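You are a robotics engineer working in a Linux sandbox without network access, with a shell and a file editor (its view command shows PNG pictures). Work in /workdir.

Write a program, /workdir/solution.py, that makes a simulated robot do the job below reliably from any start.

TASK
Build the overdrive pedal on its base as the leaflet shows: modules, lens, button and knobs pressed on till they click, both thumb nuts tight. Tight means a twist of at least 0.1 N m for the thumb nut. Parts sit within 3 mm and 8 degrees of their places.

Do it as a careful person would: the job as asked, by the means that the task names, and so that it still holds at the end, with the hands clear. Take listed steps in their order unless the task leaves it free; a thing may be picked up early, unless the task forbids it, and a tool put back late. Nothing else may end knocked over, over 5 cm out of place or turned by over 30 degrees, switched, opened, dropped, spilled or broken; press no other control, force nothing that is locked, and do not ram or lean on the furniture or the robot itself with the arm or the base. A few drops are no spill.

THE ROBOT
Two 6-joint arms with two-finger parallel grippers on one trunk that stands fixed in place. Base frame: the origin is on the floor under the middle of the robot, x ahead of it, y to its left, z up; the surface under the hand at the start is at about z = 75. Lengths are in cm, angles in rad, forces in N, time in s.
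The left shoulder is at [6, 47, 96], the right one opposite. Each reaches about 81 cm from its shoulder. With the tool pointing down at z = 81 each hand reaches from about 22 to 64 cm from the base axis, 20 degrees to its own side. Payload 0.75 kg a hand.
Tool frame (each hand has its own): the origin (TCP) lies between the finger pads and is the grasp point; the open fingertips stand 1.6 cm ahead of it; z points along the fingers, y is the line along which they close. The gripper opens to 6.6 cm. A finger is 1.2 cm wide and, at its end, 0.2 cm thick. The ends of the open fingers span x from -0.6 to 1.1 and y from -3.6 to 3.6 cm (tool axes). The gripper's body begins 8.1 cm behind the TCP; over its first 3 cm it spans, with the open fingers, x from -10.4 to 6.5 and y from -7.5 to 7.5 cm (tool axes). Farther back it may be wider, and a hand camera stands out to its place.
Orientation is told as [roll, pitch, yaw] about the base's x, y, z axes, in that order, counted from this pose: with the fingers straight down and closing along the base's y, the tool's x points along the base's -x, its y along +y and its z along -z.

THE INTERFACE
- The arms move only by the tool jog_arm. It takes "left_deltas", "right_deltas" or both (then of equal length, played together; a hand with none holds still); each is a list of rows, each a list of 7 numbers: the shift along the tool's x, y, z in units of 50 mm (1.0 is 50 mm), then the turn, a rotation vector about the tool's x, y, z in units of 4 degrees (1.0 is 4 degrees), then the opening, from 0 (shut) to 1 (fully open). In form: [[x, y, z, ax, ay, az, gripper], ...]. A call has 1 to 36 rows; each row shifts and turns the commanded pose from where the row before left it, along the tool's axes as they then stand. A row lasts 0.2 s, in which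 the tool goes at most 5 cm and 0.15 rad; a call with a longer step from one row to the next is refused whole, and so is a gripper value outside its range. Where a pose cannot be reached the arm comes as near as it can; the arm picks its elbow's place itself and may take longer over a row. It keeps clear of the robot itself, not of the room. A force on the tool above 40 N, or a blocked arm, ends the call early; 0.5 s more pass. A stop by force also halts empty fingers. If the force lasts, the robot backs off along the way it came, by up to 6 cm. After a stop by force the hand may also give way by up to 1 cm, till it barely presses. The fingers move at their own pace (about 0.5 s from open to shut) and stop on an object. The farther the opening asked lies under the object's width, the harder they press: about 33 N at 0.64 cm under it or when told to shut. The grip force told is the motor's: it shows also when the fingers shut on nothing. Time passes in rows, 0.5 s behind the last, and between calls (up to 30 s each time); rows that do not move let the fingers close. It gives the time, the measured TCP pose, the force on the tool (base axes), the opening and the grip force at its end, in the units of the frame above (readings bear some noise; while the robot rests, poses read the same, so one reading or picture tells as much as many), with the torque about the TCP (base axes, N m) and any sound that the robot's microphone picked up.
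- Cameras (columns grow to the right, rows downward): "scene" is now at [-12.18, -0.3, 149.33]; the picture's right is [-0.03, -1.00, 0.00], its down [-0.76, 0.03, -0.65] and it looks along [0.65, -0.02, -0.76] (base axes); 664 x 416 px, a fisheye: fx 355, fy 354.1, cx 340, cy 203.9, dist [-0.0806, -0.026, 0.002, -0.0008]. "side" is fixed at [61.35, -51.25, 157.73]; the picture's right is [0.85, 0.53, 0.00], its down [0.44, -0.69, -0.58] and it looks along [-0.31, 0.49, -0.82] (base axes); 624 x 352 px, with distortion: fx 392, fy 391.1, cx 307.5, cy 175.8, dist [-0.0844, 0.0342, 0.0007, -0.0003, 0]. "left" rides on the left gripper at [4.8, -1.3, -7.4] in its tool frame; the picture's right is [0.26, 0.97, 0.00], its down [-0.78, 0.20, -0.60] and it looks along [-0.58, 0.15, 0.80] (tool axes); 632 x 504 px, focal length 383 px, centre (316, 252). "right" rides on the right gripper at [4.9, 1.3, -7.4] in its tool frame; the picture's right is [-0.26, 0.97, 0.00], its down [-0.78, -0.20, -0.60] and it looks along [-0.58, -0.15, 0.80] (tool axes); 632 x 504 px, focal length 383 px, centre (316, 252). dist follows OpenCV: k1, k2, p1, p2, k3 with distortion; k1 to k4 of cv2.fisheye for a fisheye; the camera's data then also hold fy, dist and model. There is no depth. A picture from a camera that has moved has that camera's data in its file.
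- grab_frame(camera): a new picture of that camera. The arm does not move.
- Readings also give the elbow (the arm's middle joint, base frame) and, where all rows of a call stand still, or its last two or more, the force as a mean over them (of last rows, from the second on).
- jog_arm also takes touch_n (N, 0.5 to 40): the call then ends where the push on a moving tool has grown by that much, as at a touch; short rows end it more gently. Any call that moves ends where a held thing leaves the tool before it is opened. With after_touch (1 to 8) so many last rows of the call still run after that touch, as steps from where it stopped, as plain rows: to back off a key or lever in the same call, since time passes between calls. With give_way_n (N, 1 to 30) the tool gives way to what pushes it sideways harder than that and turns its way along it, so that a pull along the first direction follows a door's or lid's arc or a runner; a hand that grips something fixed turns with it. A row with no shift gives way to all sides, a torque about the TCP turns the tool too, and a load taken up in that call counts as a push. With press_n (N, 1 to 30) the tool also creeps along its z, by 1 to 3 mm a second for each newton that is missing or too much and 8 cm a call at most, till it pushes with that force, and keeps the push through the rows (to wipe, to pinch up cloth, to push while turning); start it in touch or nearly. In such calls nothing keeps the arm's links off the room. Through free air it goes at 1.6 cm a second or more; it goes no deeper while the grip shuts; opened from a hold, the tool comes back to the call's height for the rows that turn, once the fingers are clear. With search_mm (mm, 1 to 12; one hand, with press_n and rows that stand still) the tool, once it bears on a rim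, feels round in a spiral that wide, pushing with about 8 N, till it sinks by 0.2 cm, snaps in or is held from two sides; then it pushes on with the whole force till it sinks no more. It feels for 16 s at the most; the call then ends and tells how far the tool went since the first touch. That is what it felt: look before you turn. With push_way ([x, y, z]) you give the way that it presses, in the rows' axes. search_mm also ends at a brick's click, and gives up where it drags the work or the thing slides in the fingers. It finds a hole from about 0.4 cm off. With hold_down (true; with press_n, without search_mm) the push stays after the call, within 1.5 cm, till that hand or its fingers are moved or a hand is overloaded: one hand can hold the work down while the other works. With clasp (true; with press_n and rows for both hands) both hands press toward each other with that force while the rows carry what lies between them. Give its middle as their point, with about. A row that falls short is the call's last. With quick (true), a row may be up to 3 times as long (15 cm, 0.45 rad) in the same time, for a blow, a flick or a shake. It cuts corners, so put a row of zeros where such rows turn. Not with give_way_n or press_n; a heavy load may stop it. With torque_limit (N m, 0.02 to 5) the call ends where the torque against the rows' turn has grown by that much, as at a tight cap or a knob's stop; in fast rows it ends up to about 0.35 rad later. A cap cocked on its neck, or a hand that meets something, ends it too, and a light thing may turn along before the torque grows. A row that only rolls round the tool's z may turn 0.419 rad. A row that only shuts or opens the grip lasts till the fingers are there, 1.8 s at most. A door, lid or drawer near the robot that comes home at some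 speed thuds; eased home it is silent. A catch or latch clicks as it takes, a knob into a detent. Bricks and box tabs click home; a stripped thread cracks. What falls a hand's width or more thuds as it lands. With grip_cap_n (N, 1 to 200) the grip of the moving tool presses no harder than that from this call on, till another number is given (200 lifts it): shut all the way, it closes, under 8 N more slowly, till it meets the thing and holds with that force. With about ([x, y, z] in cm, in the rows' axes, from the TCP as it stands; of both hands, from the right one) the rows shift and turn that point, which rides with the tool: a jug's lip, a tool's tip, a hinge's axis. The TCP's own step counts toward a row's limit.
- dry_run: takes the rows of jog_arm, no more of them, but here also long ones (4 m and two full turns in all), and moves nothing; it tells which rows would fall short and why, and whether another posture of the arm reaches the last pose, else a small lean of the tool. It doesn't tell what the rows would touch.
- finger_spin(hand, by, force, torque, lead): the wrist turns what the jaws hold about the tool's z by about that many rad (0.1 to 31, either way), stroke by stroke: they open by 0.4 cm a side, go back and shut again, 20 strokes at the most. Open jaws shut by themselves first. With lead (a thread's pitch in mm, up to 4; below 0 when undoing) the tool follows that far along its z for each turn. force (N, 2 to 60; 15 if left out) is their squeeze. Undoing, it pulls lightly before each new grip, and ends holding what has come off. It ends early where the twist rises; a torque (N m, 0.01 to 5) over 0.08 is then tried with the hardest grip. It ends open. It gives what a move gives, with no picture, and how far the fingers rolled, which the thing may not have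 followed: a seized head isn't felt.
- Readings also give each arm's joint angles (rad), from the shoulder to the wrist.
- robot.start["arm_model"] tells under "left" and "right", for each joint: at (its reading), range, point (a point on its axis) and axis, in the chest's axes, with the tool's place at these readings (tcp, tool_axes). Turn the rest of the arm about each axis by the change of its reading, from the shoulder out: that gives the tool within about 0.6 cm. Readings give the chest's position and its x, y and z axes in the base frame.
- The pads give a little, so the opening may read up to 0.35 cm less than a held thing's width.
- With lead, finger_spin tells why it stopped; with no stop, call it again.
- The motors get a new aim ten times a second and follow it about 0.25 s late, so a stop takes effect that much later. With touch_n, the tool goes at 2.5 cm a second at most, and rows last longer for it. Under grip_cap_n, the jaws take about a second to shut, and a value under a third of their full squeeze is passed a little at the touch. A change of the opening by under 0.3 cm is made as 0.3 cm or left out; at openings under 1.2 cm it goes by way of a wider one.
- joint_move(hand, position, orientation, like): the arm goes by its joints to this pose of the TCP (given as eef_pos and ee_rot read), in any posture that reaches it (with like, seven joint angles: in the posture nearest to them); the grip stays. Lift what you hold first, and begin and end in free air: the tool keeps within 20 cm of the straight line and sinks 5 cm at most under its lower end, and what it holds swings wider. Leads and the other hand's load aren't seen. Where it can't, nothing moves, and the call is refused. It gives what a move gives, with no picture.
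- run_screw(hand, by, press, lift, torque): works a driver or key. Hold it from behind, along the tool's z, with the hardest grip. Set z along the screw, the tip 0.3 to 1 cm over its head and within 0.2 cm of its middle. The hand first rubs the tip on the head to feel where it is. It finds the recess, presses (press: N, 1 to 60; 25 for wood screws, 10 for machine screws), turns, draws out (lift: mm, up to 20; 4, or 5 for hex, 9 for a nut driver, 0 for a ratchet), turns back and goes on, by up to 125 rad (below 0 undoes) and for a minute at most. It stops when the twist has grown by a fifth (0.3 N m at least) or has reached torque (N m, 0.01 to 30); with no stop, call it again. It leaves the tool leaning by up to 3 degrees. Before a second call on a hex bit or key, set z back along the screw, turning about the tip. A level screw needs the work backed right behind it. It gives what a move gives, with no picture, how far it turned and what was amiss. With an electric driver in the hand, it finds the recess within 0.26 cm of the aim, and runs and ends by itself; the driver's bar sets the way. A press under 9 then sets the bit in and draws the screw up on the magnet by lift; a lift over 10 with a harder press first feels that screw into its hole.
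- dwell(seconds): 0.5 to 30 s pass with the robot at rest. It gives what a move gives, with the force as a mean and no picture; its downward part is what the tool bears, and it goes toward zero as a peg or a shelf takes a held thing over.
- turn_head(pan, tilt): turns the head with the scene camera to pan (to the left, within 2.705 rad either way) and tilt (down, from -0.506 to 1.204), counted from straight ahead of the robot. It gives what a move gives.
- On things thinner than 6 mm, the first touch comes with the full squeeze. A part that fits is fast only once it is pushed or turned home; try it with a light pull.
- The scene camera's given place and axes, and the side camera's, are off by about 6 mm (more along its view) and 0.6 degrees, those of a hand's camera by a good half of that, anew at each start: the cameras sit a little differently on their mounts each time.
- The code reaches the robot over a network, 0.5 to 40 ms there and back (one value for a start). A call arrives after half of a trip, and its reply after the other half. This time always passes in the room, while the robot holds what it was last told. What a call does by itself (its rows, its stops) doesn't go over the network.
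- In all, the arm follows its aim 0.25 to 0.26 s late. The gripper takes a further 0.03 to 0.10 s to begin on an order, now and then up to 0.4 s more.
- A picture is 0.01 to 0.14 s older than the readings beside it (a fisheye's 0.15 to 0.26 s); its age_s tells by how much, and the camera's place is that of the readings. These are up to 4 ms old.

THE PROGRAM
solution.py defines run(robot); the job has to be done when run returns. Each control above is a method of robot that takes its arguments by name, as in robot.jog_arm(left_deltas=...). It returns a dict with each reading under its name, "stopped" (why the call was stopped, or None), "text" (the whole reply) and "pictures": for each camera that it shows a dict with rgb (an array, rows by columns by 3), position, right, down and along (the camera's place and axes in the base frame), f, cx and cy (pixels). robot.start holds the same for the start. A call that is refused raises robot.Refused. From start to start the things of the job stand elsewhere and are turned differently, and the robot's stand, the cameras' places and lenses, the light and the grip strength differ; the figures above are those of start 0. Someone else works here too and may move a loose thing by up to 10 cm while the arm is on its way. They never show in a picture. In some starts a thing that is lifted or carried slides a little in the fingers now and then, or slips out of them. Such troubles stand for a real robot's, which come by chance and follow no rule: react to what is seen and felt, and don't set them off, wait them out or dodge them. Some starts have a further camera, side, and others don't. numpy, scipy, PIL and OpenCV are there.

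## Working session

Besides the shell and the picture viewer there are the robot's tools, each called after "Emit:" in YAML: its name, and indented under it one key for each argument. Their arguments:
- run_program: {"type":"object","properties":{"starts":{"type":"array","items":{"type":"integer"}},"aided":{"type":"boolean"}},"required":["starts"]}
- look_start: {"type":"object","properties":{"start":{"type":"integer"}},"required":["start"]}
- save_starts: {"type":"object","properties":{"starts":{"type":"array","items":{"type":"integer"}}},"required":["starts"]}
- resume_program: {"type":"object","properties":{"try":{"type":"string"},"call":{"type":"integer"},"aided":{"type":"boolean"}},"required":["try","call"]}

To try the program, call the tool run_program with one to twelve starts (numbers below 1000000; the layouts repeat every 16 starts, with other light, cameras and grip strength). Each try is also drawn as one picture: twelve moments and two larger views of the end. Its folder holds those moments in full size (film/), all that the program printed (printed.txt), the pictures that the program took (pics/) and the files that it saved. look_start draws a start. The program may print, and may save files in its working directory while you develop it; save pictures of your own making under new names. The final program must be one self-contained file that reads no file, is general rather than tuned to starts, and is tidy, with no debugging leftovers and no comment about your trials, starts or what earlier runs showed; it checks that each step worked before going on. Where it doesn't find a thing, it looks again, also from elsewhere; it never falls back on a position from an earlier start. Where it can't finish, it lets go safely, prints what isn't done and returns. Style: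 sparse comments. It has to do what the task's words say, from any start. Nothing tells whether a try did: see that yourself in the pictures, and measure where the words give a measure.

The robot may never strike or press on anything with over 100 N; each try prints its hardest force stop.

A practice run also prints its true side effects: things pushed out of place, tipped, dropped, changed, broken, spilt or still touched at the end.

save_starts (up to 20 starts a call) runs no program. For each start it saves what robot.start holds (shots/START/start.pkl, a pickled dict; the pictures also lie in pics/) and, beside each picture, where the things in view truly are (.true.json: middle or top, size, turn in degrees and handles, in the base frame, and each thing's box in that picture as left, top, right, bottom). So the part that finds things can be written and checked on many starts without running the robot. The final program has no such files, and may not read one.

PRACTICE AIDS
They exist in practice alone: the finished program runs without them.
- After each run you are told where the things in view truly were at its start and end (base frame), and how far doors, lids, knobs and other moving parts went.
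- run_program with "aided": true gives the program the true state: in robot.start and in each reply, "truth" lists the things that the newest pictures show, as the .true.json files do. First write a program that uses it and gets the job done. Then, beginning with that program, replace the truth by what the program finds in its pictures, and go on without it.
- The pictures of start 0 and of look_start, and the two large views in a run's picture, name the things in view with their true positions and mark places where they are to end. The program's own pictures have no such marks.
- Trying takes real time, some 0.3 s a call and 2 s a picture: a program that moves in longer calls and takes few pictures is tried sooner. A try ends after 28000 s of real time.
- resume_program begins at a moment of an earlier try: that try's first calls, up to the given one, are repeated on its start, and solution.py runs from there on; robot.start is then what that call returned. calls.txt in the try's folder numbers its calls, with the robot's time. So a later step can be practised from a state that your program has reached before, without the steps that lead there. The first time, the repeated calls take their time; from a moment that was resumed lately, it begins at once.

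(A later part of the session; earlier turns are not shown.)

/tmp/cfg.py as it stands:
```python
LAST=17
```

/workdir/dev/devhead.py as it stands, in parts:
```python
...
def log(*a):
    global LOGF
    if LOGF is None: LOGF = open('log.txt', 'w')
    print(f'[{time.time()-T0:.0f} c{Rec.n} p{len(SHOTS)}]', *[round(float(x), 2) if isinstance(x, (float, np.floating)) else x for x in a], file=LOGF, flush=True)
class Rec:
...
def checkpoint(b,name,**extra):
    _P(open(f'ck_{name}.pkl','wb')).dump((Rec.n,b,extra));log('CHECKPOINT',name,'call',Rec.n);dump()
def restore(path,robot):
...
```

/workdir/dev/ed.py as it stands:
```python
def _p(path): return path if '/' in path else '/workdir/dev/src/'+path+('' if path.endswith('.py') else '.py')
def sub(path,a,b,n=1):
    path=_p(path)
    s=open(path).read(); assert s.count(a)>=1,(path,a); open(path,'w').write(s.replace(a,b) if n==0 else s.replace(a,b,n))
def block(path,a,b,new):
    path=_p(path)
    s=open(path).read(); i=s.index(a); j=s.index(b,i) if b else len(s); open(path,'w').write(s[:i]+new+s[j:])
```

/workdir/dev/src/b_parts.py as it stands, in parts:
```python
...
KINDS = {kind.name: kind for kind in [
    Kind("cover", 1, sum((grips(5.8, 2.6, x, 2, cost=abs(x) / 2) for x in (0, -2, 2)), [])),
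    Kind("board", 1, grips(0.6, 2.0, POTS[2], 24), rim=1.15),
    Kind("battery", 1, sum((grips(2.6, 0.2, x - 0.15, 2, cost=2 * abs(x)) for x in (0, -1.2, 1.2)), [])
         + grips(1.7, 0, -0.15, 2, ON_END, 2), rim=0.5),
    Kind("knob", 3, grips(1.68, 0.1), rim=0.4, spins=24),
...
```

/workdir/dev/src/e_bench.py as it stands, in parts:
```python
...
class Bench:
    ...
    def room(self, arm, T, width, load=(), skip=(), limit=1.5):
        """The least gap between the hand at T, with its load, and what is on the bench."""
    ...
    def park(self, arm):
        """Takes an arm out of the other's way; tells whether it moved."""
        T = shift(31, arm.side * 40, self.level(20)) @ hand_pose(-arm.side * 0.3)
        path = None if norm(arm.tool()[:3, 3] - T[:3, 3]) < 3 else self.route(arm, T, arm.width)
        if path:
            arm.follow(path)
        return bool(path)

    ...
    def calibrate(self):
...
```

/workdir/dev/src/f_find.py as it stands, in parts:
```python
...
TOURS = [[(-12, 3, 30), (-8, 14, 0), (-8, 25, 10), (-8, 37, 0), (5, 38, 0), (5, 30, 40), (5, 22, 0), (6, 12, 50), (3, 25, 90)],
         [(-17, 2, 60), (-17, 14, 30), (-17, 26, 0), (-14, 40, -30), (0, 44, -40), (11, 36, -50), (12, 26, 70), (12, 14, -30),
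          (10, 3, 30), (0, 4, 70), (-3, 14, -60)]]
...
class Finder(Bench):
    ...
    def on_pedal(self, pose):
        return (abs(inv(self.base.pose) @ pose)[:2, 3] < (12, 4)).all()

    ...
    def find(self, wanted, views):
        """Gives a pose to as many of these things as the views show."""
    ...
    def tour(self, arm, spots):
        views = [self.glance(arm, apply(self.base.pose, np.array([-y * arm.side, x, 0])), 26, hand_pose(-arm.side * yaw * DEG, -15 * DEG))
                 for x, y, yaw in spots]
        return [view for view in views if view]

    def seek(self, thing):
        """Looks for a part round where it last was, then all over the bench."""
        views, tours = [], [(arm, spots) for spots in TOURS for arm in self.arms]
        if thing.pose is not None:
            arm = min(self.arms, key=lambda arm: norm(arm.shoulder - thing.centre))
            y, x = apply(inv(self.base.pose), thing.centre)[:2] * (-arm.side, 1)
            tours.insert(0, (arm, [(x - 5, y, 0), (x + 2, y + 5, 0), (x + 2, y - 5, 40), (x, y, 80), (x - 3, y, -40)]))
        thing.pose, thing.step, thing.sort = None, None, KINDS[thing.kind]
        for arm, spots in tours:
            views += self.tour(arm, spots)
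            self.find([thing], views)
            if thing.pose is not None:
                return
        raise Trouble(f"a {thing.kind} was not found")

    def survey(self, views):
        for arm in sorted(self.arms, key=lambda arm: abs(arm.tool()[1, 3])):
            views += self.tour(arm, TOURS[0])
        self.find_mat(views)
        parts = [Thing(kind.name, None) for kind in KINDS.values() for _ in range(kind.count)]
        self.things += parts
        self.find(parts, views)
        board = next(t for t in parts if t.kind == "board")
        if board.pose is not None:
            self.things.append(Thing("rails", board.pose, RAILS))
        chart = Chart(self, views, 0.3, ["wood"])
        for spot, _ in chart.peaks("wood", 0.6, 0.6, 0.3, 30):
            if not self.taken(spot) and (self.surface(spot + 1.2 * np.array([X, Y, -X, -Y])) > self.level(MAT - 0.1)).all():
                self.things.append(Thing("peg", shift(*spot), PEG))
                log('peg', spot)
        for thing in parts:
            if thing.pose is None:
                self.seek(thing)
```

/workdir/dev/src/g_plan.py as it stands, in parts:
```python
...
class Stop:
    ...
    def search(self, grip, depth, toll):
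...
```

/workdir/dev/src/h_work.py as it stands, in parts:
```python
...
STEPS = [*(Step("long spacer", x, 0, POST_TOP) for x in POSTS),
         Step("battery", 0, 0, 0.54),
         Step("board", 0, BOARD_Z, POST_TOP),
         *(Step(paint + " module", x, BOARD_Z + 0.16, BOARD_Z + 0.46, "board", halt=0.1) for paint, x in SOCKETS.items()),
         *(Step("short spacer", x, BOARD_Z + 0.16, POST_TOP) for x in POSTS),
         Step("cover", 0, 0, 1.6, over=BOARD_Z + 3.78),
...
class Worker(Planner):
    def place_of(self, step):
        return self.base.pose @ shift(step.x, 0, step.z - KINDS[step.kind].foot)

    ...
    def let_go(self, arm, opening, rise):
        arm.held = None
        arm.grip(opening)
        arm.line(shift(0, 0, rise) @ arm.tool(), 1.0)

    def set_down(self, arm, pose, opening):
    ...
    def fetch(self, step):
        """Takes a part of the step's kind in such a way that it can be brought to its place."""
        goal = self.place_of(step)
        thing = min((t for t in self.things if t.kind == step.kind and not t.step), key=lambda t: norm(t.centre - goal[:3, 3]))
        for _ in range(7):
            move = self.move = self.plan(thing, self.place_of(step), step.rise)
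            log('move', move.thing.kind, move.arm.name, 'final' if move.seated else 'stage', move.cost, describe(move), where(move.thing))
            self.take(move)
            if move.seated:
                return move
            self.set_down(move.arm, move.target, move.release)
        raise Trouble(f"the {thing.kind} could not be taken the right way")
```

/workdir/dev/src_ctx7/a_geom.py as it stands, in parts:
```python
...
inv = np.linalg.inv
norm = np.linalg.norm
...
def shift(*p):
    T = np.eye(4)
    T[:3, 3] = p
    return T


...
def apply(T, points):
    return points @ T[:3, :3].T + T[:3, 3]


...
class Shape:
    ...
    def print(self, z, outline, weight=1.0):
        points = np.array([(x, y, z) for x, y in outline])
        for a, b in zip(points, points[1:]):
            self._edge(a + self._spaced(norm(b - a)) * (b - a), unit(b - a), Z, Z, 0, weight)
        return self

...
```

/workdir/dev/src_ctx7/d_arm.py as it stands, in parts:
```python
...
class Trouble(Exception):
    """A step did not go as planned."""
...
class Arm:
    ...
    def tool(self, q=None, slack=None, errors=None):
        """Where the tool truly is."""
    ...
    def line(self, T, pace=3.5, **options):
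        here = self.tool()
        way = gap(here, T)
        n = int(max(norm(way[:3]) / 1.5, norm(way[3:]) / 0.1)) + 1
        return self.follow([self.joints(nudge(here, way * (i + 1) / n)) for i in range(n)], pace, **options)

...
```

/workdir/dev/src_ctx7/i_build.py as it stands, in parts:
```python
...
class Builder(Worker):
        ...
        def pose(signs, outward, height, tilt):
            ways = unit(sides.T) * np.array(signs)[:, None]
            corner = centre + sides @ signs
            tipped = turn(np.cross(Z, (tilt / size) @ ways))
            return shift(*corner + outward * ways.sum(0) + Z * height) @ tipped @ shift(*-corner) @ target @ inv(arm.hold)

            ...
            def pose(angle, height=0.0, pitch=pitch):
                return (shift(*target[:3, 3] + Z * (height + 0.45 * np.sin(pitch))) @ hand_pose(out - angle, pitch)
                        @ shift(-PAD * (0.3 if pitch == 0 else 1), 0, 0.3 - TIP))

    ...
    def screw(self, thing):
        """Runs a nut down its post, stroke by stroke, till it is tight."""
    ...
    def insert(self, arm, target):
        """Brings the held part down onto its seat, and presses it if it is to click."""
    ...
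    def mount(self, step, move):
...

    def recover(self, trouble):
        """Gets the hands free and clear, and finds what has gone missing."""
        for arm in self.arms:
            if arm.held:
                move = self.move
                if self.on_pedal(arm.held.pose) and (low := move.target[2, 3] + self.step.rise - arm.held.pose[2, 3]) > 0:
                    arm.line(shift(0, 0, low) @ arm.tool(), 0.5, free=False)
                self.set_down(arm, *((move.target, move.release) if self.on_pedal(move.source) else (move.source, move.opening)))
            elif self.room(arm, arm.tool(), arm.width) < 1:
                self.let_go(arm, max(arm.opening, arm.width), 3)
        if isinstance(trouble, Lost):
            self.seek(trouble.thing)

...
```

```bash
cd /workdir/dev && python - <<'EOF'
from ed import *
block('i_build','    def recover(self, trouble):',None,'''    def free_hands(self):
        """Puts down what the hands hold, and lifts them clear."""
        for arm in self.arms:
            if arm.held:
                move, thing = self.move, arm.held
                if self.on_pedal(thing.pose) and (low := self.place_of(self.step)[2, 3] + self.step.rise - thing.pose[2, 3]) > 0:
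                    arm.line(shift(0, 0, low) @ arm.tool(), 0.5, free=False)
                self.set_down(arm, *((move.target, move.release) if self.on_pedal(move.source) else (move.source, move.opening)))
            elif self.room(arm, arm.tool(), arm.width) < 1:
                self.let_go(arm, max(arm.opening, arm.width), 3)

    def persist(self, task, tries):
        """Works at a task till it is done; after trouble, the hands are freed and a part that went missing is sought."""
        lost = None
        for left in reversed(range(tries)):
            try:
                self.free_hands()
                if lost:
                    thing, lost = lost, None
                    self.seek(thing)
                return task()
            except (Trouble, self.robot.Refused, ArithmeticError, ValueError) as trouble:
                log('TROUBLE', trouble, '' if isinstance(trouble, Trouble) else traceback.format_exc())
                if not left:
                    raise Trouble(str(trouble)) from trouble
                if isinstance(trouble, Lost):
                    lost = trouble.thing
                elif self.trying:
                    self.failed.append(self.trying)
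                self.trying = None

    def get_ready(self):
        self.base, self.calibration, self.mat, self.things = None, None, None, []
        self.survey(self.calibrate())

    def carry_out(self, step):
        self.step = step
        if not any(thing.step is step for thing in self.things):
            self.mount(step, self.fetch(step))
        if step.kind == "nut":
            self.screw(next(thing for thing in self.things if thing.step is step))

    def stand_clear(self):
        for arm in self.arms:
            self.park(arm)


def run(robot):
    builder, steps = Builder(robot), list(STEPS)
    try:
        builder.persist(builder.get_ready, 3)
        while steps:
            builder.persist(lambda: builder.carry_out(steps[0]), 12)
            steps.pop(0)
        print("The pedal is built.")
    except Trouble as trouble:
        print(f"Stopped: {trouble}. Not done: {', '.join(step.kind for step in steps)}.")
    try:
        builder.persist(builder.stand_clear, 3)
    except Trouble as trouble:
        print(f"The hands are not clear: {trouble}.")
''')
sub('h_work','''        goal = self.place_of(step)
        thing = min((t for t in self.things if t.kind == step.kind and not t.step), key=lambda t: norm(t.centre - goal[:3, 3]))
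        for _ in range(7):
''','''        thing = min((t for t in self.things if t.kind == step.kind and not t.step),
                    key=lambda t: np.inf if t.pose is None else norm(t.centre - self.place_of(step)[:3, 3]))
        if thing.pose is None:
            self.seek(thing)
        for _ in range(7):
''')
block('f_find','    def seek(self, thing):','    def survey','''    def search(self, things, tours):
        """Goes on tours till these things are found."""
        views = []
        for arm, spots in tours:
            if any(thing.pose is None for thing in things):
                views += self.tour(arm, spots)
                self.find([thing for thing in things if thing.pose is None], views)

    def seek(self, thing):
        """Looks for a part round where it last was, then all over the bench."""
        tours = [(arm, spots) for spots in TOURS for arm in self.arms]
        if thing.pose is not None:
            arm = min(self.arms, key=lambda arm: norm(arm.shoulder - thing.centre))
            y, x = apply(inv(self.base.pose), thing.centre)[:2] * (-arm.side, 1)
            tours.sort(key=lambda tour: tour[0] is not arm)
            tours.insert(0, (arm, [(x - 5, y, 0), (x + 2, y + 5, 0), (x + 2, y - 5, 40), (x, y, 80), (x - 3, y, -40)]))
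        thing.pose, thing.step, thing.sort = None, None, KINDS[thing.kind]
        self.search([thing], tours)
        if thing.pose is None:
            raise Trouble(f"a {thing.kind} was not found")

''')
sub('f_find','''        for thing in parts:
            if thing.pose is None:
                self.seek(thing)
''','')
sub('f_find','''        self.find(parts, views)
        board =''','''        self.find(parts, views)
        self.search(parts, [(arm, spots) for spots in TOURS[::-1] for arm in self.arms])
        board =''')
EOF
cat > x1.py <<'EOF'
_run, _carry, _ready = run, Builder.carry_out, Builder.get_ready
def carry_out(self, step):
    _carry(self, step); i = STEPS.index(step) + 1; checkpoint(self, str(i), done=i)
def get_ready(self):
    _ready(self); checkpoint(self, '0')
Builder.carry_out, Builder.get_ready = carry_out, get_ready
@guarded
def run(robot):
    if 'RESUME' not in globals():
        del STEPS[LAST:]
        return _run(Rec(robot))
    b, e = restore(RESUME, robot)
    for step in STEPS[e.get('done', 0):LAST]:
        b.persist(lambda: b.carry_out(step), 12)
EOF
sed -n '/def park/,/def viewpoint/p' src/e_bench.py; grep -n "def level" -A2 src/e_bench.py
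```

```text
    def park(self, arm):
        """Takes an arm out of the other's way; tells whether it moved."""
        T = shift(31, arm.side * 40, self.level(20)) @ hand_pose(-arm.side * 0.3)
        path = None if norm(arm.tool()[:3, 3] - T[:3, 3]) < 3 else self.route(arm, T, arm.width)
        if path:
            arm.follow(path)
        return bool(path)

    def viewpoint(self, arm, target, distance, orientation, ray=17 * DEG):
38:    def level(self, height):
39-        return (self.base.pose[2, 3] if self.base else 77) + height
40-
```

Emit:
run_program:
  starts: [20,22,23,25,26,27,29,30,31,37]
  aided: true

```text
start 20: the program ran to its end; ended at 1252 s after 690 calls; force stops 0; side effects: letter tray was pushed out of place; adder was pushed out of place; pedal cover is still touched; picture: runs/037_start20/film.png
truly, at the start (base frame, cm): block battery middle [40.8, -12.0, 76.7], turned -11.0 degrees; long spacer middle [37.3, 27.6, 75.9], turned 138.0 degrees; long spacer middle [59.2, 19.3, 76.8], turned 2.0 degrees; pedal circuit board middle [57.0, 5.0, 78.8], turned -90.0 degrees; short spacer middle [53.7, 20.0, 76.7], turned 57.0 degrees; pedal cover middle [58.9, 34.1, 78.2], turned 14.0 degrees; tone module middle [57.2, -24.1, 76.5], turned -145.0 degrees; tone module middle [57.6, -15.1, 76.5], turned 36.0 degrees; tone module middle [56.4, -9.3, 76.5], turned -8.0 degrees; thumb nut middle [47.4, -11.0, 76.5], turned -90.0 degrees; thumb nut middle [47.4, -16.0, 76.5], turned -90.0 degrees; lamp lens middle [48.1, -27.0, 76.4], turned 137.0 degrees; foot button middle [48.9, -32.6, 76.5], turned 159.0 degrees; pedal knob middle [52.7, -11.0, 76.8], turned -90.0 degrees; pedal knob middle [52.7, -16.4, 76.8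], turned -90.0 degrees; pedal knob middle [52.7, -21.8, 76.8], turned -90.0 degrees
truly, at the end (base frame, cm): block battery middle [44.9, 3.9, 77.2], turned -90.0 degrees; long spacer middle [45.0, -5.7, 77.3], turned 95.0 degrees; long spacer middle [44.9, 13.3, 77.3], turned -45.0 degrees; pedal circuit board middle [45.2, 3.8, 80.2], turned -90.0 degrees; short spacer middle [45.0, -5.7, 79.4], turned -11.0 degrees; short spacer middle [45.0, 13.3, 79.4], turned 7.0 degrees; pedal cover middle [51.6, 5.9, 87.0], turned -83.0 degrees; tone module middle [45.0, 8.5, 79.3], turned -90.0 degrees; tone module middle [45.1, 5.1, 79.3], turned -89.0 degrees; tone module middle [45.1, 0.6, 79.3], turned -89.0 degrees; thumb nut middle [44.9, -12.1, 76.5], turned -90.0 degrees; thumb nut middle [44.9, -17.1, 76.5], turned -90.0 degrees; lamp lens middle [45.6, -28.1, 76.4], turned 137.0 degrees; foot button middle [46.4, -33.7, 76.5], turned 159.0 degrees; pedal knob middle [50.0, -12.0, 76.8], turned -92.0 degrees; pedal knob middle [50.2, -17.5, 76.8], turned -90.0 degrees
Stopped: no free way for the left arm. Not done: cover, nut, nut, button, lens, knob, knob, knob.
The hands are not clear: no free way for the left arm.
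2759 s; cpu 319 MB 270

start 22: the program ran to its end; ended at 2196 s after 1287 calls; force stops 0; side effects: none; picture: runs/037_start22/film.png
truly, at the start (base frame, cm): block battery middle [42.3, -11.9, 76.7], turned 95.0 degrees; long spacer middle [38.4, 20.8, 76.8], turned 51.0 degrees; long spacer middle [38.3, -0.3, 76.8], turned 36.0 degrees; pedal circuit board middle [57.0, 10.0, 78.8], turned -90.0 degrees; short spacer middle [36.5, 8.6, 75.6], turned 94.0 degrees; short spacer middle [49.9, 37.3, 76.7], turned -149.0 degrees; pedal cover middle [59.4, 41.9, 78.2], turned 93.0 degrees; tone module middle [48.2, -15.8, 76.5], turned -143.0 degrees; tone module middle [51.7, -17.4, 76.5], turned -61.0 degrees; tone module middle [58.1, -4.4, 76.5], turned 95.0 degrees; thumb nut middle [54.8, -4.1, 76.5], turned 93.0 degrees; thumb nut middle [47.6, -5.3, 76.5], turned 58.0 degrees; lamp lens middle [52.8, -7.8, 76.4], turned -98.0 degrees; foot button middle [56.4, -31.0, 76.5], turned 121.0 degrees; pedal knob middle [53.7, -11.9, 76.8], turned 10.0 degrees; pedal knob middle [47.7, -22.0, 76.8], turned 178.0 degrees
truly, at the end (base frame, cm): block battery middle [47.8, 10.1, 77.2], turned -90.0 degrees; long spacer middle [47.7, 19.6, 77.3], turned 52.0 degrees; long spacer middle [47.8, 0.6, 77.3], turned 51.0 degrees; pedal circuit board middle [47.7, 10.2, 80.2], turned -90.0 degrees; short spacer middle [47.7, 19.6, 79.2], turned -40.0 degrees; short spacer middle [47.8, 0.6, 79.2], turned 170.0 degrees; pedal cover middle [47.7, 10.1, 78.7], turned -90.0 degrees; tone module middle [47.7, 14.9, 79.2], turned 90.0 degrees; tone module middle [47.7, 11.5, 79.2], turned -90.0 degrees; tone module middle [47.7, 7.0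, 79.2], turned -91.0 degrees; thumb nut middle [47.8, 19.6, 81.0], turned 79.0 degrees; thumb nut middle [47.8, 0.6, 81.0], turned 12.0 degrees; lamp lens middle [47.7, 6.7, 80.9], turned -83.0 degrees; foot button middle [47.8, 3.8, 81.9], turned 136.0 degrees; pedal knob middle [47.7, 13.2, 81.4], turned 9.0 degrees; pedal knob middle [47.7, 9.8, 81.4], turned -123.0 degrees
The pedal is built.
3510 s; cpu 188 MB 266

start 23: the program ran to its end; ended at 1653 s after 1031 calls; force stops 0; side effects: none; picture: runs/037_start23/film.png
truly, at the start (base frame, cm): block battery middle [37.8, -16.1, 76.7], turned 0.0 degrees; long spacer middle [34.6, 36.6, 76.8], turned 103.0 degrees; long spacer middle [46.0, 38.8, 76.8], turned -111.0 degrees; pedal circuit board middle [52.0, 15.0, 78.8], turned -90.0 degrees; short spacer middle [36.1, 28.7, 76.7], turned 149.0 degrees; short spacer middle [43.2, 31.8, 76.7], turned 42.0 degrees; pedal cover middle [44.3, 46.9, 78.2], turned 164.0 degrees; tone module middle [53.8, -6.0, 76.6], turned -82.0 degrees; tone module middle [42.6, -12.6, 76.5], turned -68.0 degrees; tone module middle [47.4, -8.4, 76.5], turned 114.0 degrees; thumb nut middle [42.6, -3.2, 76.5], turned 24.0 degrees; thumb nut middle [52.4, -8.8, 76.5], turned -89.0 degrees; lamp lens middle [42.9, 1.1, 76.4], turned 128.0 degrees; foot button middle [49.2, -21.0, 76.5], turned 20.0 degrees; pedal knob middle [51.3, -1.8, 76.8], turned -19.0 degrees; pedal knob middle [42.4, -7.7, 76.8], turned -50.0 degrees
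truly, at the end (base frame, cm): block battery middle [42.6, 15.1, 77.2], turned -90.0 degrees; long spacer middle [42.6, 24.5, 77.3], turned 71.0 degrees; long spacer middle [42.6, 5.5, 77.3], turned -143.0 degrees; pedal circuit board middle [42.6, 15.1, 80.2], turned -90.0 degrees; short spacer middle [42.6, 5.5, 79.2], turned 100.0 degrees; short spacer middle [42.6, 24.5, 79.2], turned 61.0 degrees; pedal cover middle [42.6, 15.0, 78.7], turned -90.0 degrees; tone module middle [42.6, 19.8, 79.2], turned -90.0 degrees; tone module middle [42.6, 16.4, 79.2], turned -90.0 degrees; tone module middle [42.6, 11.9, 79.2], turned -90.0 degrees; thumb nut middle [42.6, 24.5, 81.0], turned 17.0 degrees; lamp lens middle [42.6, 11.6, 80.9], turned 161.0 degrees; foot button middle [42.6, 8.7, 81.9], turned 68.0 degrees; pedal knob middle [42.6, 21.5, 81.4], turned -22.0 degrees; pedal knob middle [42.6, 18.1, 81.4], turned -49.0 degrees; pedal knob middle [42.6, 14.7, 81.4], turned -56.0 degrees
truly, parts that move: adding machine one key slides from 0 (shut) to 3 (open) mm: -0 at the start, -0 to -0 on the way, -0 at the end; adding machine zero key slides from 0 (shut) to 3 (open) mm: -0 at the start, -0 to -0 on the way, -0 at the end
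The pedal is built.
2665 s; cpu 163 MB 278

start 25: the program ran to its end; ended at 712 s after 424 calls; force stops 0; side effects: none; picture: runs/037_start25/film.png
truly, at the start (base frame, cm): block battery middle [38.4, -16.1, 76.7], turned 83.0 degrees; long spacer middle [35.5, 41.8, 76.8], turned 108.0 degrees; long spacer middle [45.8, 28.9, 76.8], turned 158.0 degrees; pedal circuit board middle [52.0, 15.0, 78.8], turned -90.0 degrees; short spacer middle [30.8, 10.7, 75.8], turned 166.0 degrees; short spacer middle [40.7, 44.2, 76.7], turned -94.0 degrees; pedal cover middle [53.6, 45.4, 78.2], turned -91.0 degrees; tone module middle [53.1, -5.2, 76.5], turned -67.0 degrees; tone module middle [45.7, -17.4, 76.5], turned 85.0 degrees; tone module middle [53.8, -1.0, 76.6], turned -87.0 degrees; thumb nut middle [49.9, -15.3, 76.5], turned 24.0 degrees; thumb nut middle [42.7, -9.7, 76.5], turned -54.0 degrees; lamp lens middle [45.4, -13.8, 76.4], turned 10.0 degrees; foot button middle [50.8, -25.6, 76.5], turned -156.0 degrees; pedal knob middle [47.7, -1.0, 76.8], turned -90.0 degrees; pedal knob middle [42.8, -2.3, 76.8], turned -134.0 degrees
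truly, at the end (base frame, cm): block battery middle [42.7, 15.0, 77.2], turned -90.0 degrees; long spacer middle [42.6, 5.5, 77.3], turned 63.0 degrees; long spacer middle [42.6, 24.5, 77.3], turned 142.0 degrees; pedal circuit board middle [42.7, 15.0, 80.2], turned -90.0 degrees; short spacer middle [30.8, 10.7, 75.8], turned 166.0 degrees; pedal cover middle [53.6, 45.4, 78.2], turned -91.0 degrees; tone module middle [42.7, 19.7, 79.2], turned 90.0 degrees; tone module middle [42.7, 16.3, 79.2], turned -89.0 degrees; tone module middle [53.8, -1.0, 76.6], turned -87.0 degrees; thumb nut middle [49.9, -15.3, 76.5], turned 24.0 degrees; thumb nut middle [42.7, -9.7, 76.5], turned -54.0 degrees; lamp lens middle [45.4, -13.8, 76.4], turned 10.0 degrees; foot button middle [50.8, -25.6, 76.5], turned -156.0 degrees; pedal knob middle [35.3, 4.6, 76.8], turned -71.0 degrees; pedal knob middle [42.8, -2.3, 76.8], turned -134.0 degrees; pedal knob middle [50.9, -11.5, 76.8], turned -34.0 degrees
Stopped: no grip reaches the blue module. Not done: blue module, short spacer, short spacer, cover, nut, nut, button, lens, knob, knob, knob.
1083 s; cpu 138 MB 266

start 26: the program ran to its end; ended at 3713 s after 2112 calls; force stops 0; side effects: none; picture: runs/037_start26/film.png
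truly, at the start (base frame, cm): block battery middle [35.5, -8.9, 76.7], turned 108.0 degrees; long spacer middle [36.6, 1.3, 76.8], turned -67.0 degrees; long spacer middle [46.6, 15.2, 76.8], turned 0.0 degrees; pedal circuit board middle [52.0, 0.0, 78.8], turned -90.0 degrees; short spacer middle [34.1, 20.3, 76.7], turned 66.0 degrees; short spacer middle [45.5, 27.0, 76.7], turned -134.0 degrees; pedal cover middle [51.8, 25.5, 78.2], turned -90.0 degrees; tone module middle [43.4, -25.5, 76.5], turned -78.0 degrees; tone module middle [47.8, -12.7, 76.5], turned 89.0 degrees; tone module middle [50.3, -30.6, 76.5], turned -109.0 degrees; thumb nut middle [44.1, -13.3, 76.5], turned -79.0 degrees; thumb nut middle [50.1, -27.3, 76.5], turned -86.0 degrees; lamp lens middle [45.3, -20.3, 76.4], turned 77.0 degrees; foot button middle [44.8, -41.1, 76.5], turned 34.0 degrees; pedal knob middle [47.7, -16.0, 76.8], turned -90.0 degrees; pedal knob middle [53.3, -18.5, 76.8], turned 104.0 degrees
truly, at the end (base frame, cm): block battery middle [43.7, 0.5, 77.5], turned -88.0 degrees; long spacer middle [44.1, -9.1, 77.8], turned -111.0 degrees; long spacer middle [43.2, 9.9, 77.4], turned -44.0 degrees; pedal circuit board middle [43.6, 0.5, 80.4], turned -88.0 degrees; short spacer middle [34.9, -3.0, 76.7], turned -135.0 degrees; pedal cover middle [52.3, 25.9, 78.2], turned -90.0 degrees; tone module middle [43.4, 5.2, 79.3], turned -87.0 degrees; tone module middle [43.6, 1.8, 79.4], turned 92.0 degrees; tone module middle [43.7, -2.7, 79.5], turned -87.0 degrees; thumb nut middle [44.6, -12.9, 76.5], turned -79.0 degrees; thumb nut middle [50.6, -26.9, 76.5], turned -86.0 degrees; lamp lens middle [45.8, -19.9, 76.4], turned 77.0 degrees; foot button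 middle [45.3, -40.7, 76.5], turned 34.0 degrees; pedal knob middle [48.2, -15.6, 76.8], turned -90.0 degrees; pedal knob middle [53.8, -18.1, 76.8], turned 104.0 degrees; pedal knob middle [44.9, -31.5, 76.8], turned 17.0 degrees
Stopped: the short spacer did not go in. Not done: short spacer, cover, nut, nut, button, lens, knob, knob, knob.
6970 s; cpu 281 MB 268

start 27: the program ran to its end; ended at 1393 s after 856 calls; force stops 0; side effects: none; picture: runs/037_start27/film.png
truly, at the start (base frame, cm): block battery middle [37.7, -22.1, 76.7], turned -93.0 degrees; long spacer middle [37.1, 29.1, 76.8], turned -86.0 degrees; long spacer middle [45.9, 33.6, 76.8], turned -29.0 degrees; pedal circuit board middle [52.0, 0.0, 78.8], turned -90.0 degrees; short spacer middle [25.7, -4.6, 75.8], turned 7.0 degrees; short spacer middle [40.6, 24.5, 76.7], turned -34.0 degrees; pedal cover middle [51.8, 25.5, 78.2], turned -90.0 degrees; tone module middle [53.8, -21.0, 76.6], turned -82.0 degrees; tone module middle [52.0, -32.3, 76.5], turned 55.0 degrees; tone module middle [53.8, -16.0, 76.6], turned -87.0 degrees; thumb nut middle [53.6, -12.9, 76.5], turned -92.0 degrees; thumb nut middle [52.7, -27.7, 76.5], turned 124.0 degrees; lamp lens middle [42.4, -15.0, 76.4], turned 150.0 degrees; foot button middle [44.4, -34.1, 76.5], turned -157.0 degrees; pedal knob middle [47.7, -16.0, 76.8], turned -90.0 degrees; pedal knob middle [42.1, -19.6, 76.8], turned -58.0 degrees
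truly, at the end (base frame, cm): block battery middle [42.7, -0.2, 77.2], turned -90.0 degrees; long spacer middle [42.7, 9.3, 77.3], turned -100.0 degrees; long spacer middle [42.7, -9.6, 77.3], turned -44.0 degrees; pedal circuit board middle [42.7, -0.2, 80.2], turned -90.0 degrees; short spacer middle [42.6, -9.7, 79.2], turned 22.0 degrees; short spacer middle [42.6, 9.3, 79.2], turned -79.0 degrees; pedal cover middle [42.6, -0.2, 78.7], turned -90.0 degrees; tone module middle [42.6, 4.5, 79.2], turned -90.0 degrees; tone module middle [42.6, 1.1, 79.2], turned 90.0 degrees; tone module middle [42.7, -3.4, 79.2], turned -91.0 degrees; thumb nut middle [42.7, 9.3, 81.0], turned -67.0 degrees; thumb nut middle [42.7, -9.7, 81.0], turned 133.0 degrees; foot button middle [42.7, -6.6, 81.9], turned -127.0 degrees; pedal knob middle [42.6, 6.2, 81.4], turned -75.0 degrees; pedal knob middle [42.6, 2.8, 81.4], turned -43.0 degrees; pedal knob middle [42.7, -0.6, 81.4], turned 119.0 degrees
The pedal is built.
2336 s; cpu 140 MB 264

start 29: the program ran to its end; ended at 2224 s after 1209 calls; force stops 0; side effects: none; picture: runs/037_start29/film.png
truly, at the start (base frame, cm): block battery middle [39.3, -17.5, 76.7], turned -77.0 degrees; long spacer middle [34.1, 14.5, 76.8], turned 149.0 degrees; long spacer middle [46.8, 34.1, 76.8], turned -89.0 degrees; pedal circuit board middle [52.0, 10.0, 78.8], turned -90.0 degrees; short spacer middle [33.8, 25.5, 76.7], turned -98.0 degrees; short spacer middle [50.2, 25.4, 76.7], turned 109.0 degrees; pedal cover middle [44.0, 42.6, 78.2], turned 160.0 degrees; tone module middle [52.4, -12.4, 76.5], turned 144.0 degrees; tone module middle [50.0, -20.1, 76.5], turned 177.0 degrees; tone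 module middle [53.4, -7.6, 76.5], turned -100.0 degrees; thumb nut middle [44.0, -20.9, 76.5], turned -132.0 degrees; thumb nut middle [44.0, -9.2, 76.5], turned -82.0 degrees; lamp lens middle [53.8, -21.0, 76.4], turned -90.0 degrees; foot button middle [47.7, -26.7, 76.5], turned -77.0 degrees; pedal knob middle [45.8, -5.4, 76.8], turned 6.0 degrees; pedal knob middle [47.7, -11.4, 76.8], turned -90.0 degrees
truly, at the end (base frame, cm): block battery middle [42.7, 10.2, 77.2], turned -90.0 degrees; long spacer middle [42.7, 19.6, 77.3], turned 149.0 degrees; long spacer middle [42.8, 0.6, 77.3], turned -120.0 degrees; pedal circuit board middle [42.7, 10.1, 80.2], turned -90.0 degrees; short spacer middle [42.7, 19.6, 79.2], turned 54.0 degrees; pedal cover middle [42.7, 10.2, 78.7], turned -90.0 degrees; tone module middle [42.7, 14.8, 79.2], turned 90.0 degrees; tone module middle [42.7, 6.9, 79.2], turned 90.0 degrees; thumb nut middle [42.7, 0.6, 81.0], turned -168.0 degrees; thumb nut middle [42.7, 19.6, 81.0], turned 105.0 degrees; lamp lens middle [42.7, 6.8, 80.9], turned -30.0 degrees; foot button middle [42.7, 3.7, 81.9], turned -31.0 degrees; pedal knob middle [42.7, 16.5, 81.4], turned -9.0 degrees; pedal knob middle [42.7, 13.1, 81.4], turned -45.0 degrees; pedal knob middle [42.7, 9.7, 81.4], turned 68.0 degrees; letter middle [46.8, -45.0, 75.2], turned -178.0 degrees
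truly, parts that move: label printer print key slides from 0 (shut) to 3 (open) mm: -0 at the start, -0 to -0 on the way, -0 at the end; adding machine zero key slides from 0 (shut) to 3 (open) mm: -0 at the start, -0 to -0 on the way, -0 at the end; adding machine one key slides from 0 (shut) to 3 (open) mm: -0 at the start, -0 to -0 on the way, -0 at the end; adding machine total key slides from 0 (shut) to 3 (open) mm: -0 at the start, -0 to -0 on the way, -0 at the end
The pedal is built.
3816 s; cpu 188 MB 278

start 30: the program ran to its end; ended at 1851 s after 1120 calls; force stops 0; side effects: none; picture: runs/037_start30/film.png
truly, at the start (base frame, cm): block battery middle [35.5, -15.9, 76.7], turned 49.0 degrees; long spacer middle [31.8, 15.6, 75.6], turned 70.0 degrees; long spacer middle [41.2, 17.4, 76.8], turned -123.0 degrees; pedal circuit board middle [52.0, 0.0, 78.8], turned -90.0 degrees; short spacer middle [35.1, 21.5, 76.7], turned 142.0 degrees; short spacer middle [49.6, 18.7, 76.7], turned -45.0 degrees; pedal cover middle [45.7, 33.0, 78.2], turned 159.0 degrees; tone module middle [42.9, -21.2, 76.5], turned -19.0 degrees; tone module middle [43.1, -25.7, 76.5], turned 102.0 degrees; tone module middle [47.0, -32.3, 76.5], turned -163.0 degrees; thumb nut middle [42.4, -16.0, 76.5], turned -90.0 degrees; thumb nut middle [48.9, -14.1, 76.5], turned 44.0 degrees; lamp lens middle [50.1, -30.4, 76.4], turned 22.0 degrees; foot button middle [52.8, -37.8, 76.5], turned 48.0 degrees; pedal knob middle [53.0, -25.8, 76.8], turned 48.0 degrees; pedal knob middle [49.8, -21.7, 76.8], turned -178.0 degrees
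truly, at the end (base frame, cm): block battery middle [42.7, -0.1, 77.2], turned -90.0 degrees; long spacer middle [42.8, 9.4, 77.3], turned -167.0 degrees; pedal circuit board middle [42.7, 0.0, 80.2], turned -90.0 degrees; short spacer middle [42.7, -9.6, 79.2], turned 59.0 degrees; short spacer middle [42.7, 9.4, 79.2], turned -89.0 degrees; pedal cover middle [42.7, 0.0, 78.7], turned -90.0 degrees; tone module middle [42.7, 4.7, 79.2], turned -90.0 degrees; tone module middle [42.7, 1.3, 79.2], turned 90.0 degrees; tone module middle [42.7, -3.2, 79.2], turned 90.0 degrees; thumb nut middle [42.8, -9.5, 81.0], turned -113.0 degrees; thumb nut middle [42.8, 9.5, 81.0], turned 23.0 degrees; lamp lens middle [42.7, -3.4, 80.9], turned 95.0 degrees; foot button middle [42.7, -6.4, 81.9], turned 81.0 degrees; pedal knob middle [42.7, 3.0, 81.4], turned 93.0 degrees; pedal knob middle [42.7, 6.4, 81.4], turned -163.0 degrees; pedal knob middle [42.7, -0.4, 81.4], turned 102.0 degrees
The pedal is built.
2986 s; cpu 175 MB 255

start 31: the program ran to its end; ended at 1659 s after 1033 calls; force stops 0; side effects: none; picture: runs/037_start31/film.png
truly, at the start (base frame, cm): block battery middle [41.0, -20.7, 76.7], turned 46.0 degrees; long spacer middle [29.1, 35.1, 75.9], turned 39.0 degrees; long spacer middle [49.9, 29.2, 76.8], turned 144.0 degrees; pedal circuit board middle [52.0, 15.0, 78.8], turned -90.0 degrees; short spacer middle [37.2, 17.9, 76.7], turned 105.0 degrees; short spacer middle [41.9, 38.2, 76.7], turned 134.0 degrees; pedal cover middle [50.9, 44.7, 78.2], turned -81.0 degrees; tone module middle [52.6, -7.8, 76.5], turned -62.0 degrees; tone module middle [53.8, -11.0, 76.6], turned -96.0 degrees; tone module middle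 [53.8, -1.0, 76.6], turned -87.0 degrees; thumb nut middle [46.4, -6.2, 76.5], turned 55.0 degrees; thumb nut middle [47.1, -2.5, 76.5], turned -119.0 degrees; lamp lens middle [50.9, -14.1, 76.4], turned 78.0 degrees; foot button middle [47.9, -20.9, 76.5], turned 163.0 degrees; pedal knob middle [43.0, -0.2, 76.8], turned 179.0 degrees; pedal knob middle [42.5, -10.7, 76.8], turned 90.0 degrees
truly, at the end (base frame, cm): block battery middle [42.7, 15.1, 77.2], turned -90.0 degrees; long spacer middle [42.6, 5.6, 77.3], turned 20.0 degrees; long spacer middle [42.6, 24.5, 77.3], turned 114.0 degrees; pedal circuit board middle [42.6, 15.1, 80.2], turned -90.0 degrees; short spacer middle [42.7, 24.5, 79.2], turned 136.0 degrees; short spacer middle [42.6, 5.5, 79.2], turned 76.0 degrees; pedal cover middle [42.6, 15.1, 78.7], turned -90.0 degrees; tone module middle [42.6, 19.8, 79.2], turned -90.0 degrees; tone module middle [42.6, 16.4, 79.2], turned -90.0 degrees; tone module middle [42.6, 11.9, 79.2], turned -90.0 degrees; thumb nut middle [42.6, 5.5, 81.0], turned 55.0 degrees; thumb nut middle [42.6, 24.5, 81.0], turned -122.0 degrees; lamp lens middle [42.6, 11.7, 80.9], turned 83.0 degrees; foot button middle [42.6, 8.7, 81.9], turned 167.0 degrees; pedal knob middle [42.6, 21.5, 81.4], turned -165.0 degrees; pedal knob middle [42.6, 18.1, 81.4], turned 77.0 degrees
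The pedal is built.
2666 s; cpu 152 MB 298

start 37: the program ran to its end; ended at 1837 s after 1053 calls; force stops 0; side effects: none; picture: runs/037_start37/film.png
truly, at the start (base frame, cm): block battery middle [35.2, -13.8, 76.7], turned -59.0 degrees; long spacer middle [37.6, 9.1, 76.8], turned 128.0 degrees; long spacer middle [50.9, 12.8, 76.8], turned 28.0 degrees; pedal circuit board middle [52.0, 0.0, 78.8], turned -90.0 degrees; short spacer middle [32.3, 9.5, 75.8], turned 94.0 degrees; short spacer middle [57.5, 13.9, 75.6], turned 84.0 degrees; pedal cover middle [40.9, 31.7, 78.2], turned -21.0 degrees; tone module middle [52.9, -21.6, 76.5], turned 136.0 degrees; tone module middle [53.8, -26.0, 76.6], turned -96.0 degrees; tone module middle [49.3, -17.2, 76.5], turned 93.0 degrees; thumb nut middle [42.4, -16.0, 76.5], turned -90.0 degrees; thumb nut middle [45.7, -14.0, 76.5], turned -119.0 degrees; lamp lens middle [49.4, -24.5, 76.4], turned 92.0 degrees; foot button middle [44.9, -38.2, 76.5], turned -38.0 degrees; pedal knob middle [44.1, -30.9, 76.8], turned 80.0 degrees; pedal knob middle [47.7, -21.4, 76.8], turned -90.0 degrees
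truly, at the end (base frame, cm): block battery middle [42.7, 0.0, 77.2], turned -90.0 degrees; long spacer middle [42.7, 9.5, 77.3], turned 84.0 degrees; long spacer middle [42.8, -9.5, 77.3], turned 0.0 degrees; pedal circuit board middle [42.8, 0.0, 80.2], turned -90.0 degrees; short spacer middle [42.7, 9.5, 79.2], turned 51.0 degrees; short spacer middle [42.7, -9.5, 79.2], turned -34.0 degrees; pedal cover middle [42.7, 0.0, 78.7], turned -90.0 degrees; tone module middle [42.8, 4.7, 79.2], turned 90.0 degrees; tone module middle [42.8, 1.3, 79.2], turned -90.0 degrees; tone module middle [42.8, -3.2, 79.2], turned -90.0 degrees; thumb nut middle [42.8, -9.5, 81.0], turned -110.0 degrees; thumb nut middle [42.8, 9.5, 81.0], turned -153.0 degrees; lamp lens middle [42.7, -3.4, 80.9], turned 152.0 degrees; foot button middle [42.8, -6.4, 81.9], turned -8.0 degrees; pedal knob middle [42.8, 3.0, 81.4], turned 109.0 degrees; pedal knob middle [42.8, 6.4, 81.4], turned -58.0 degrees
The pedal is built.
2952 s; cpu 201 MB 272
```

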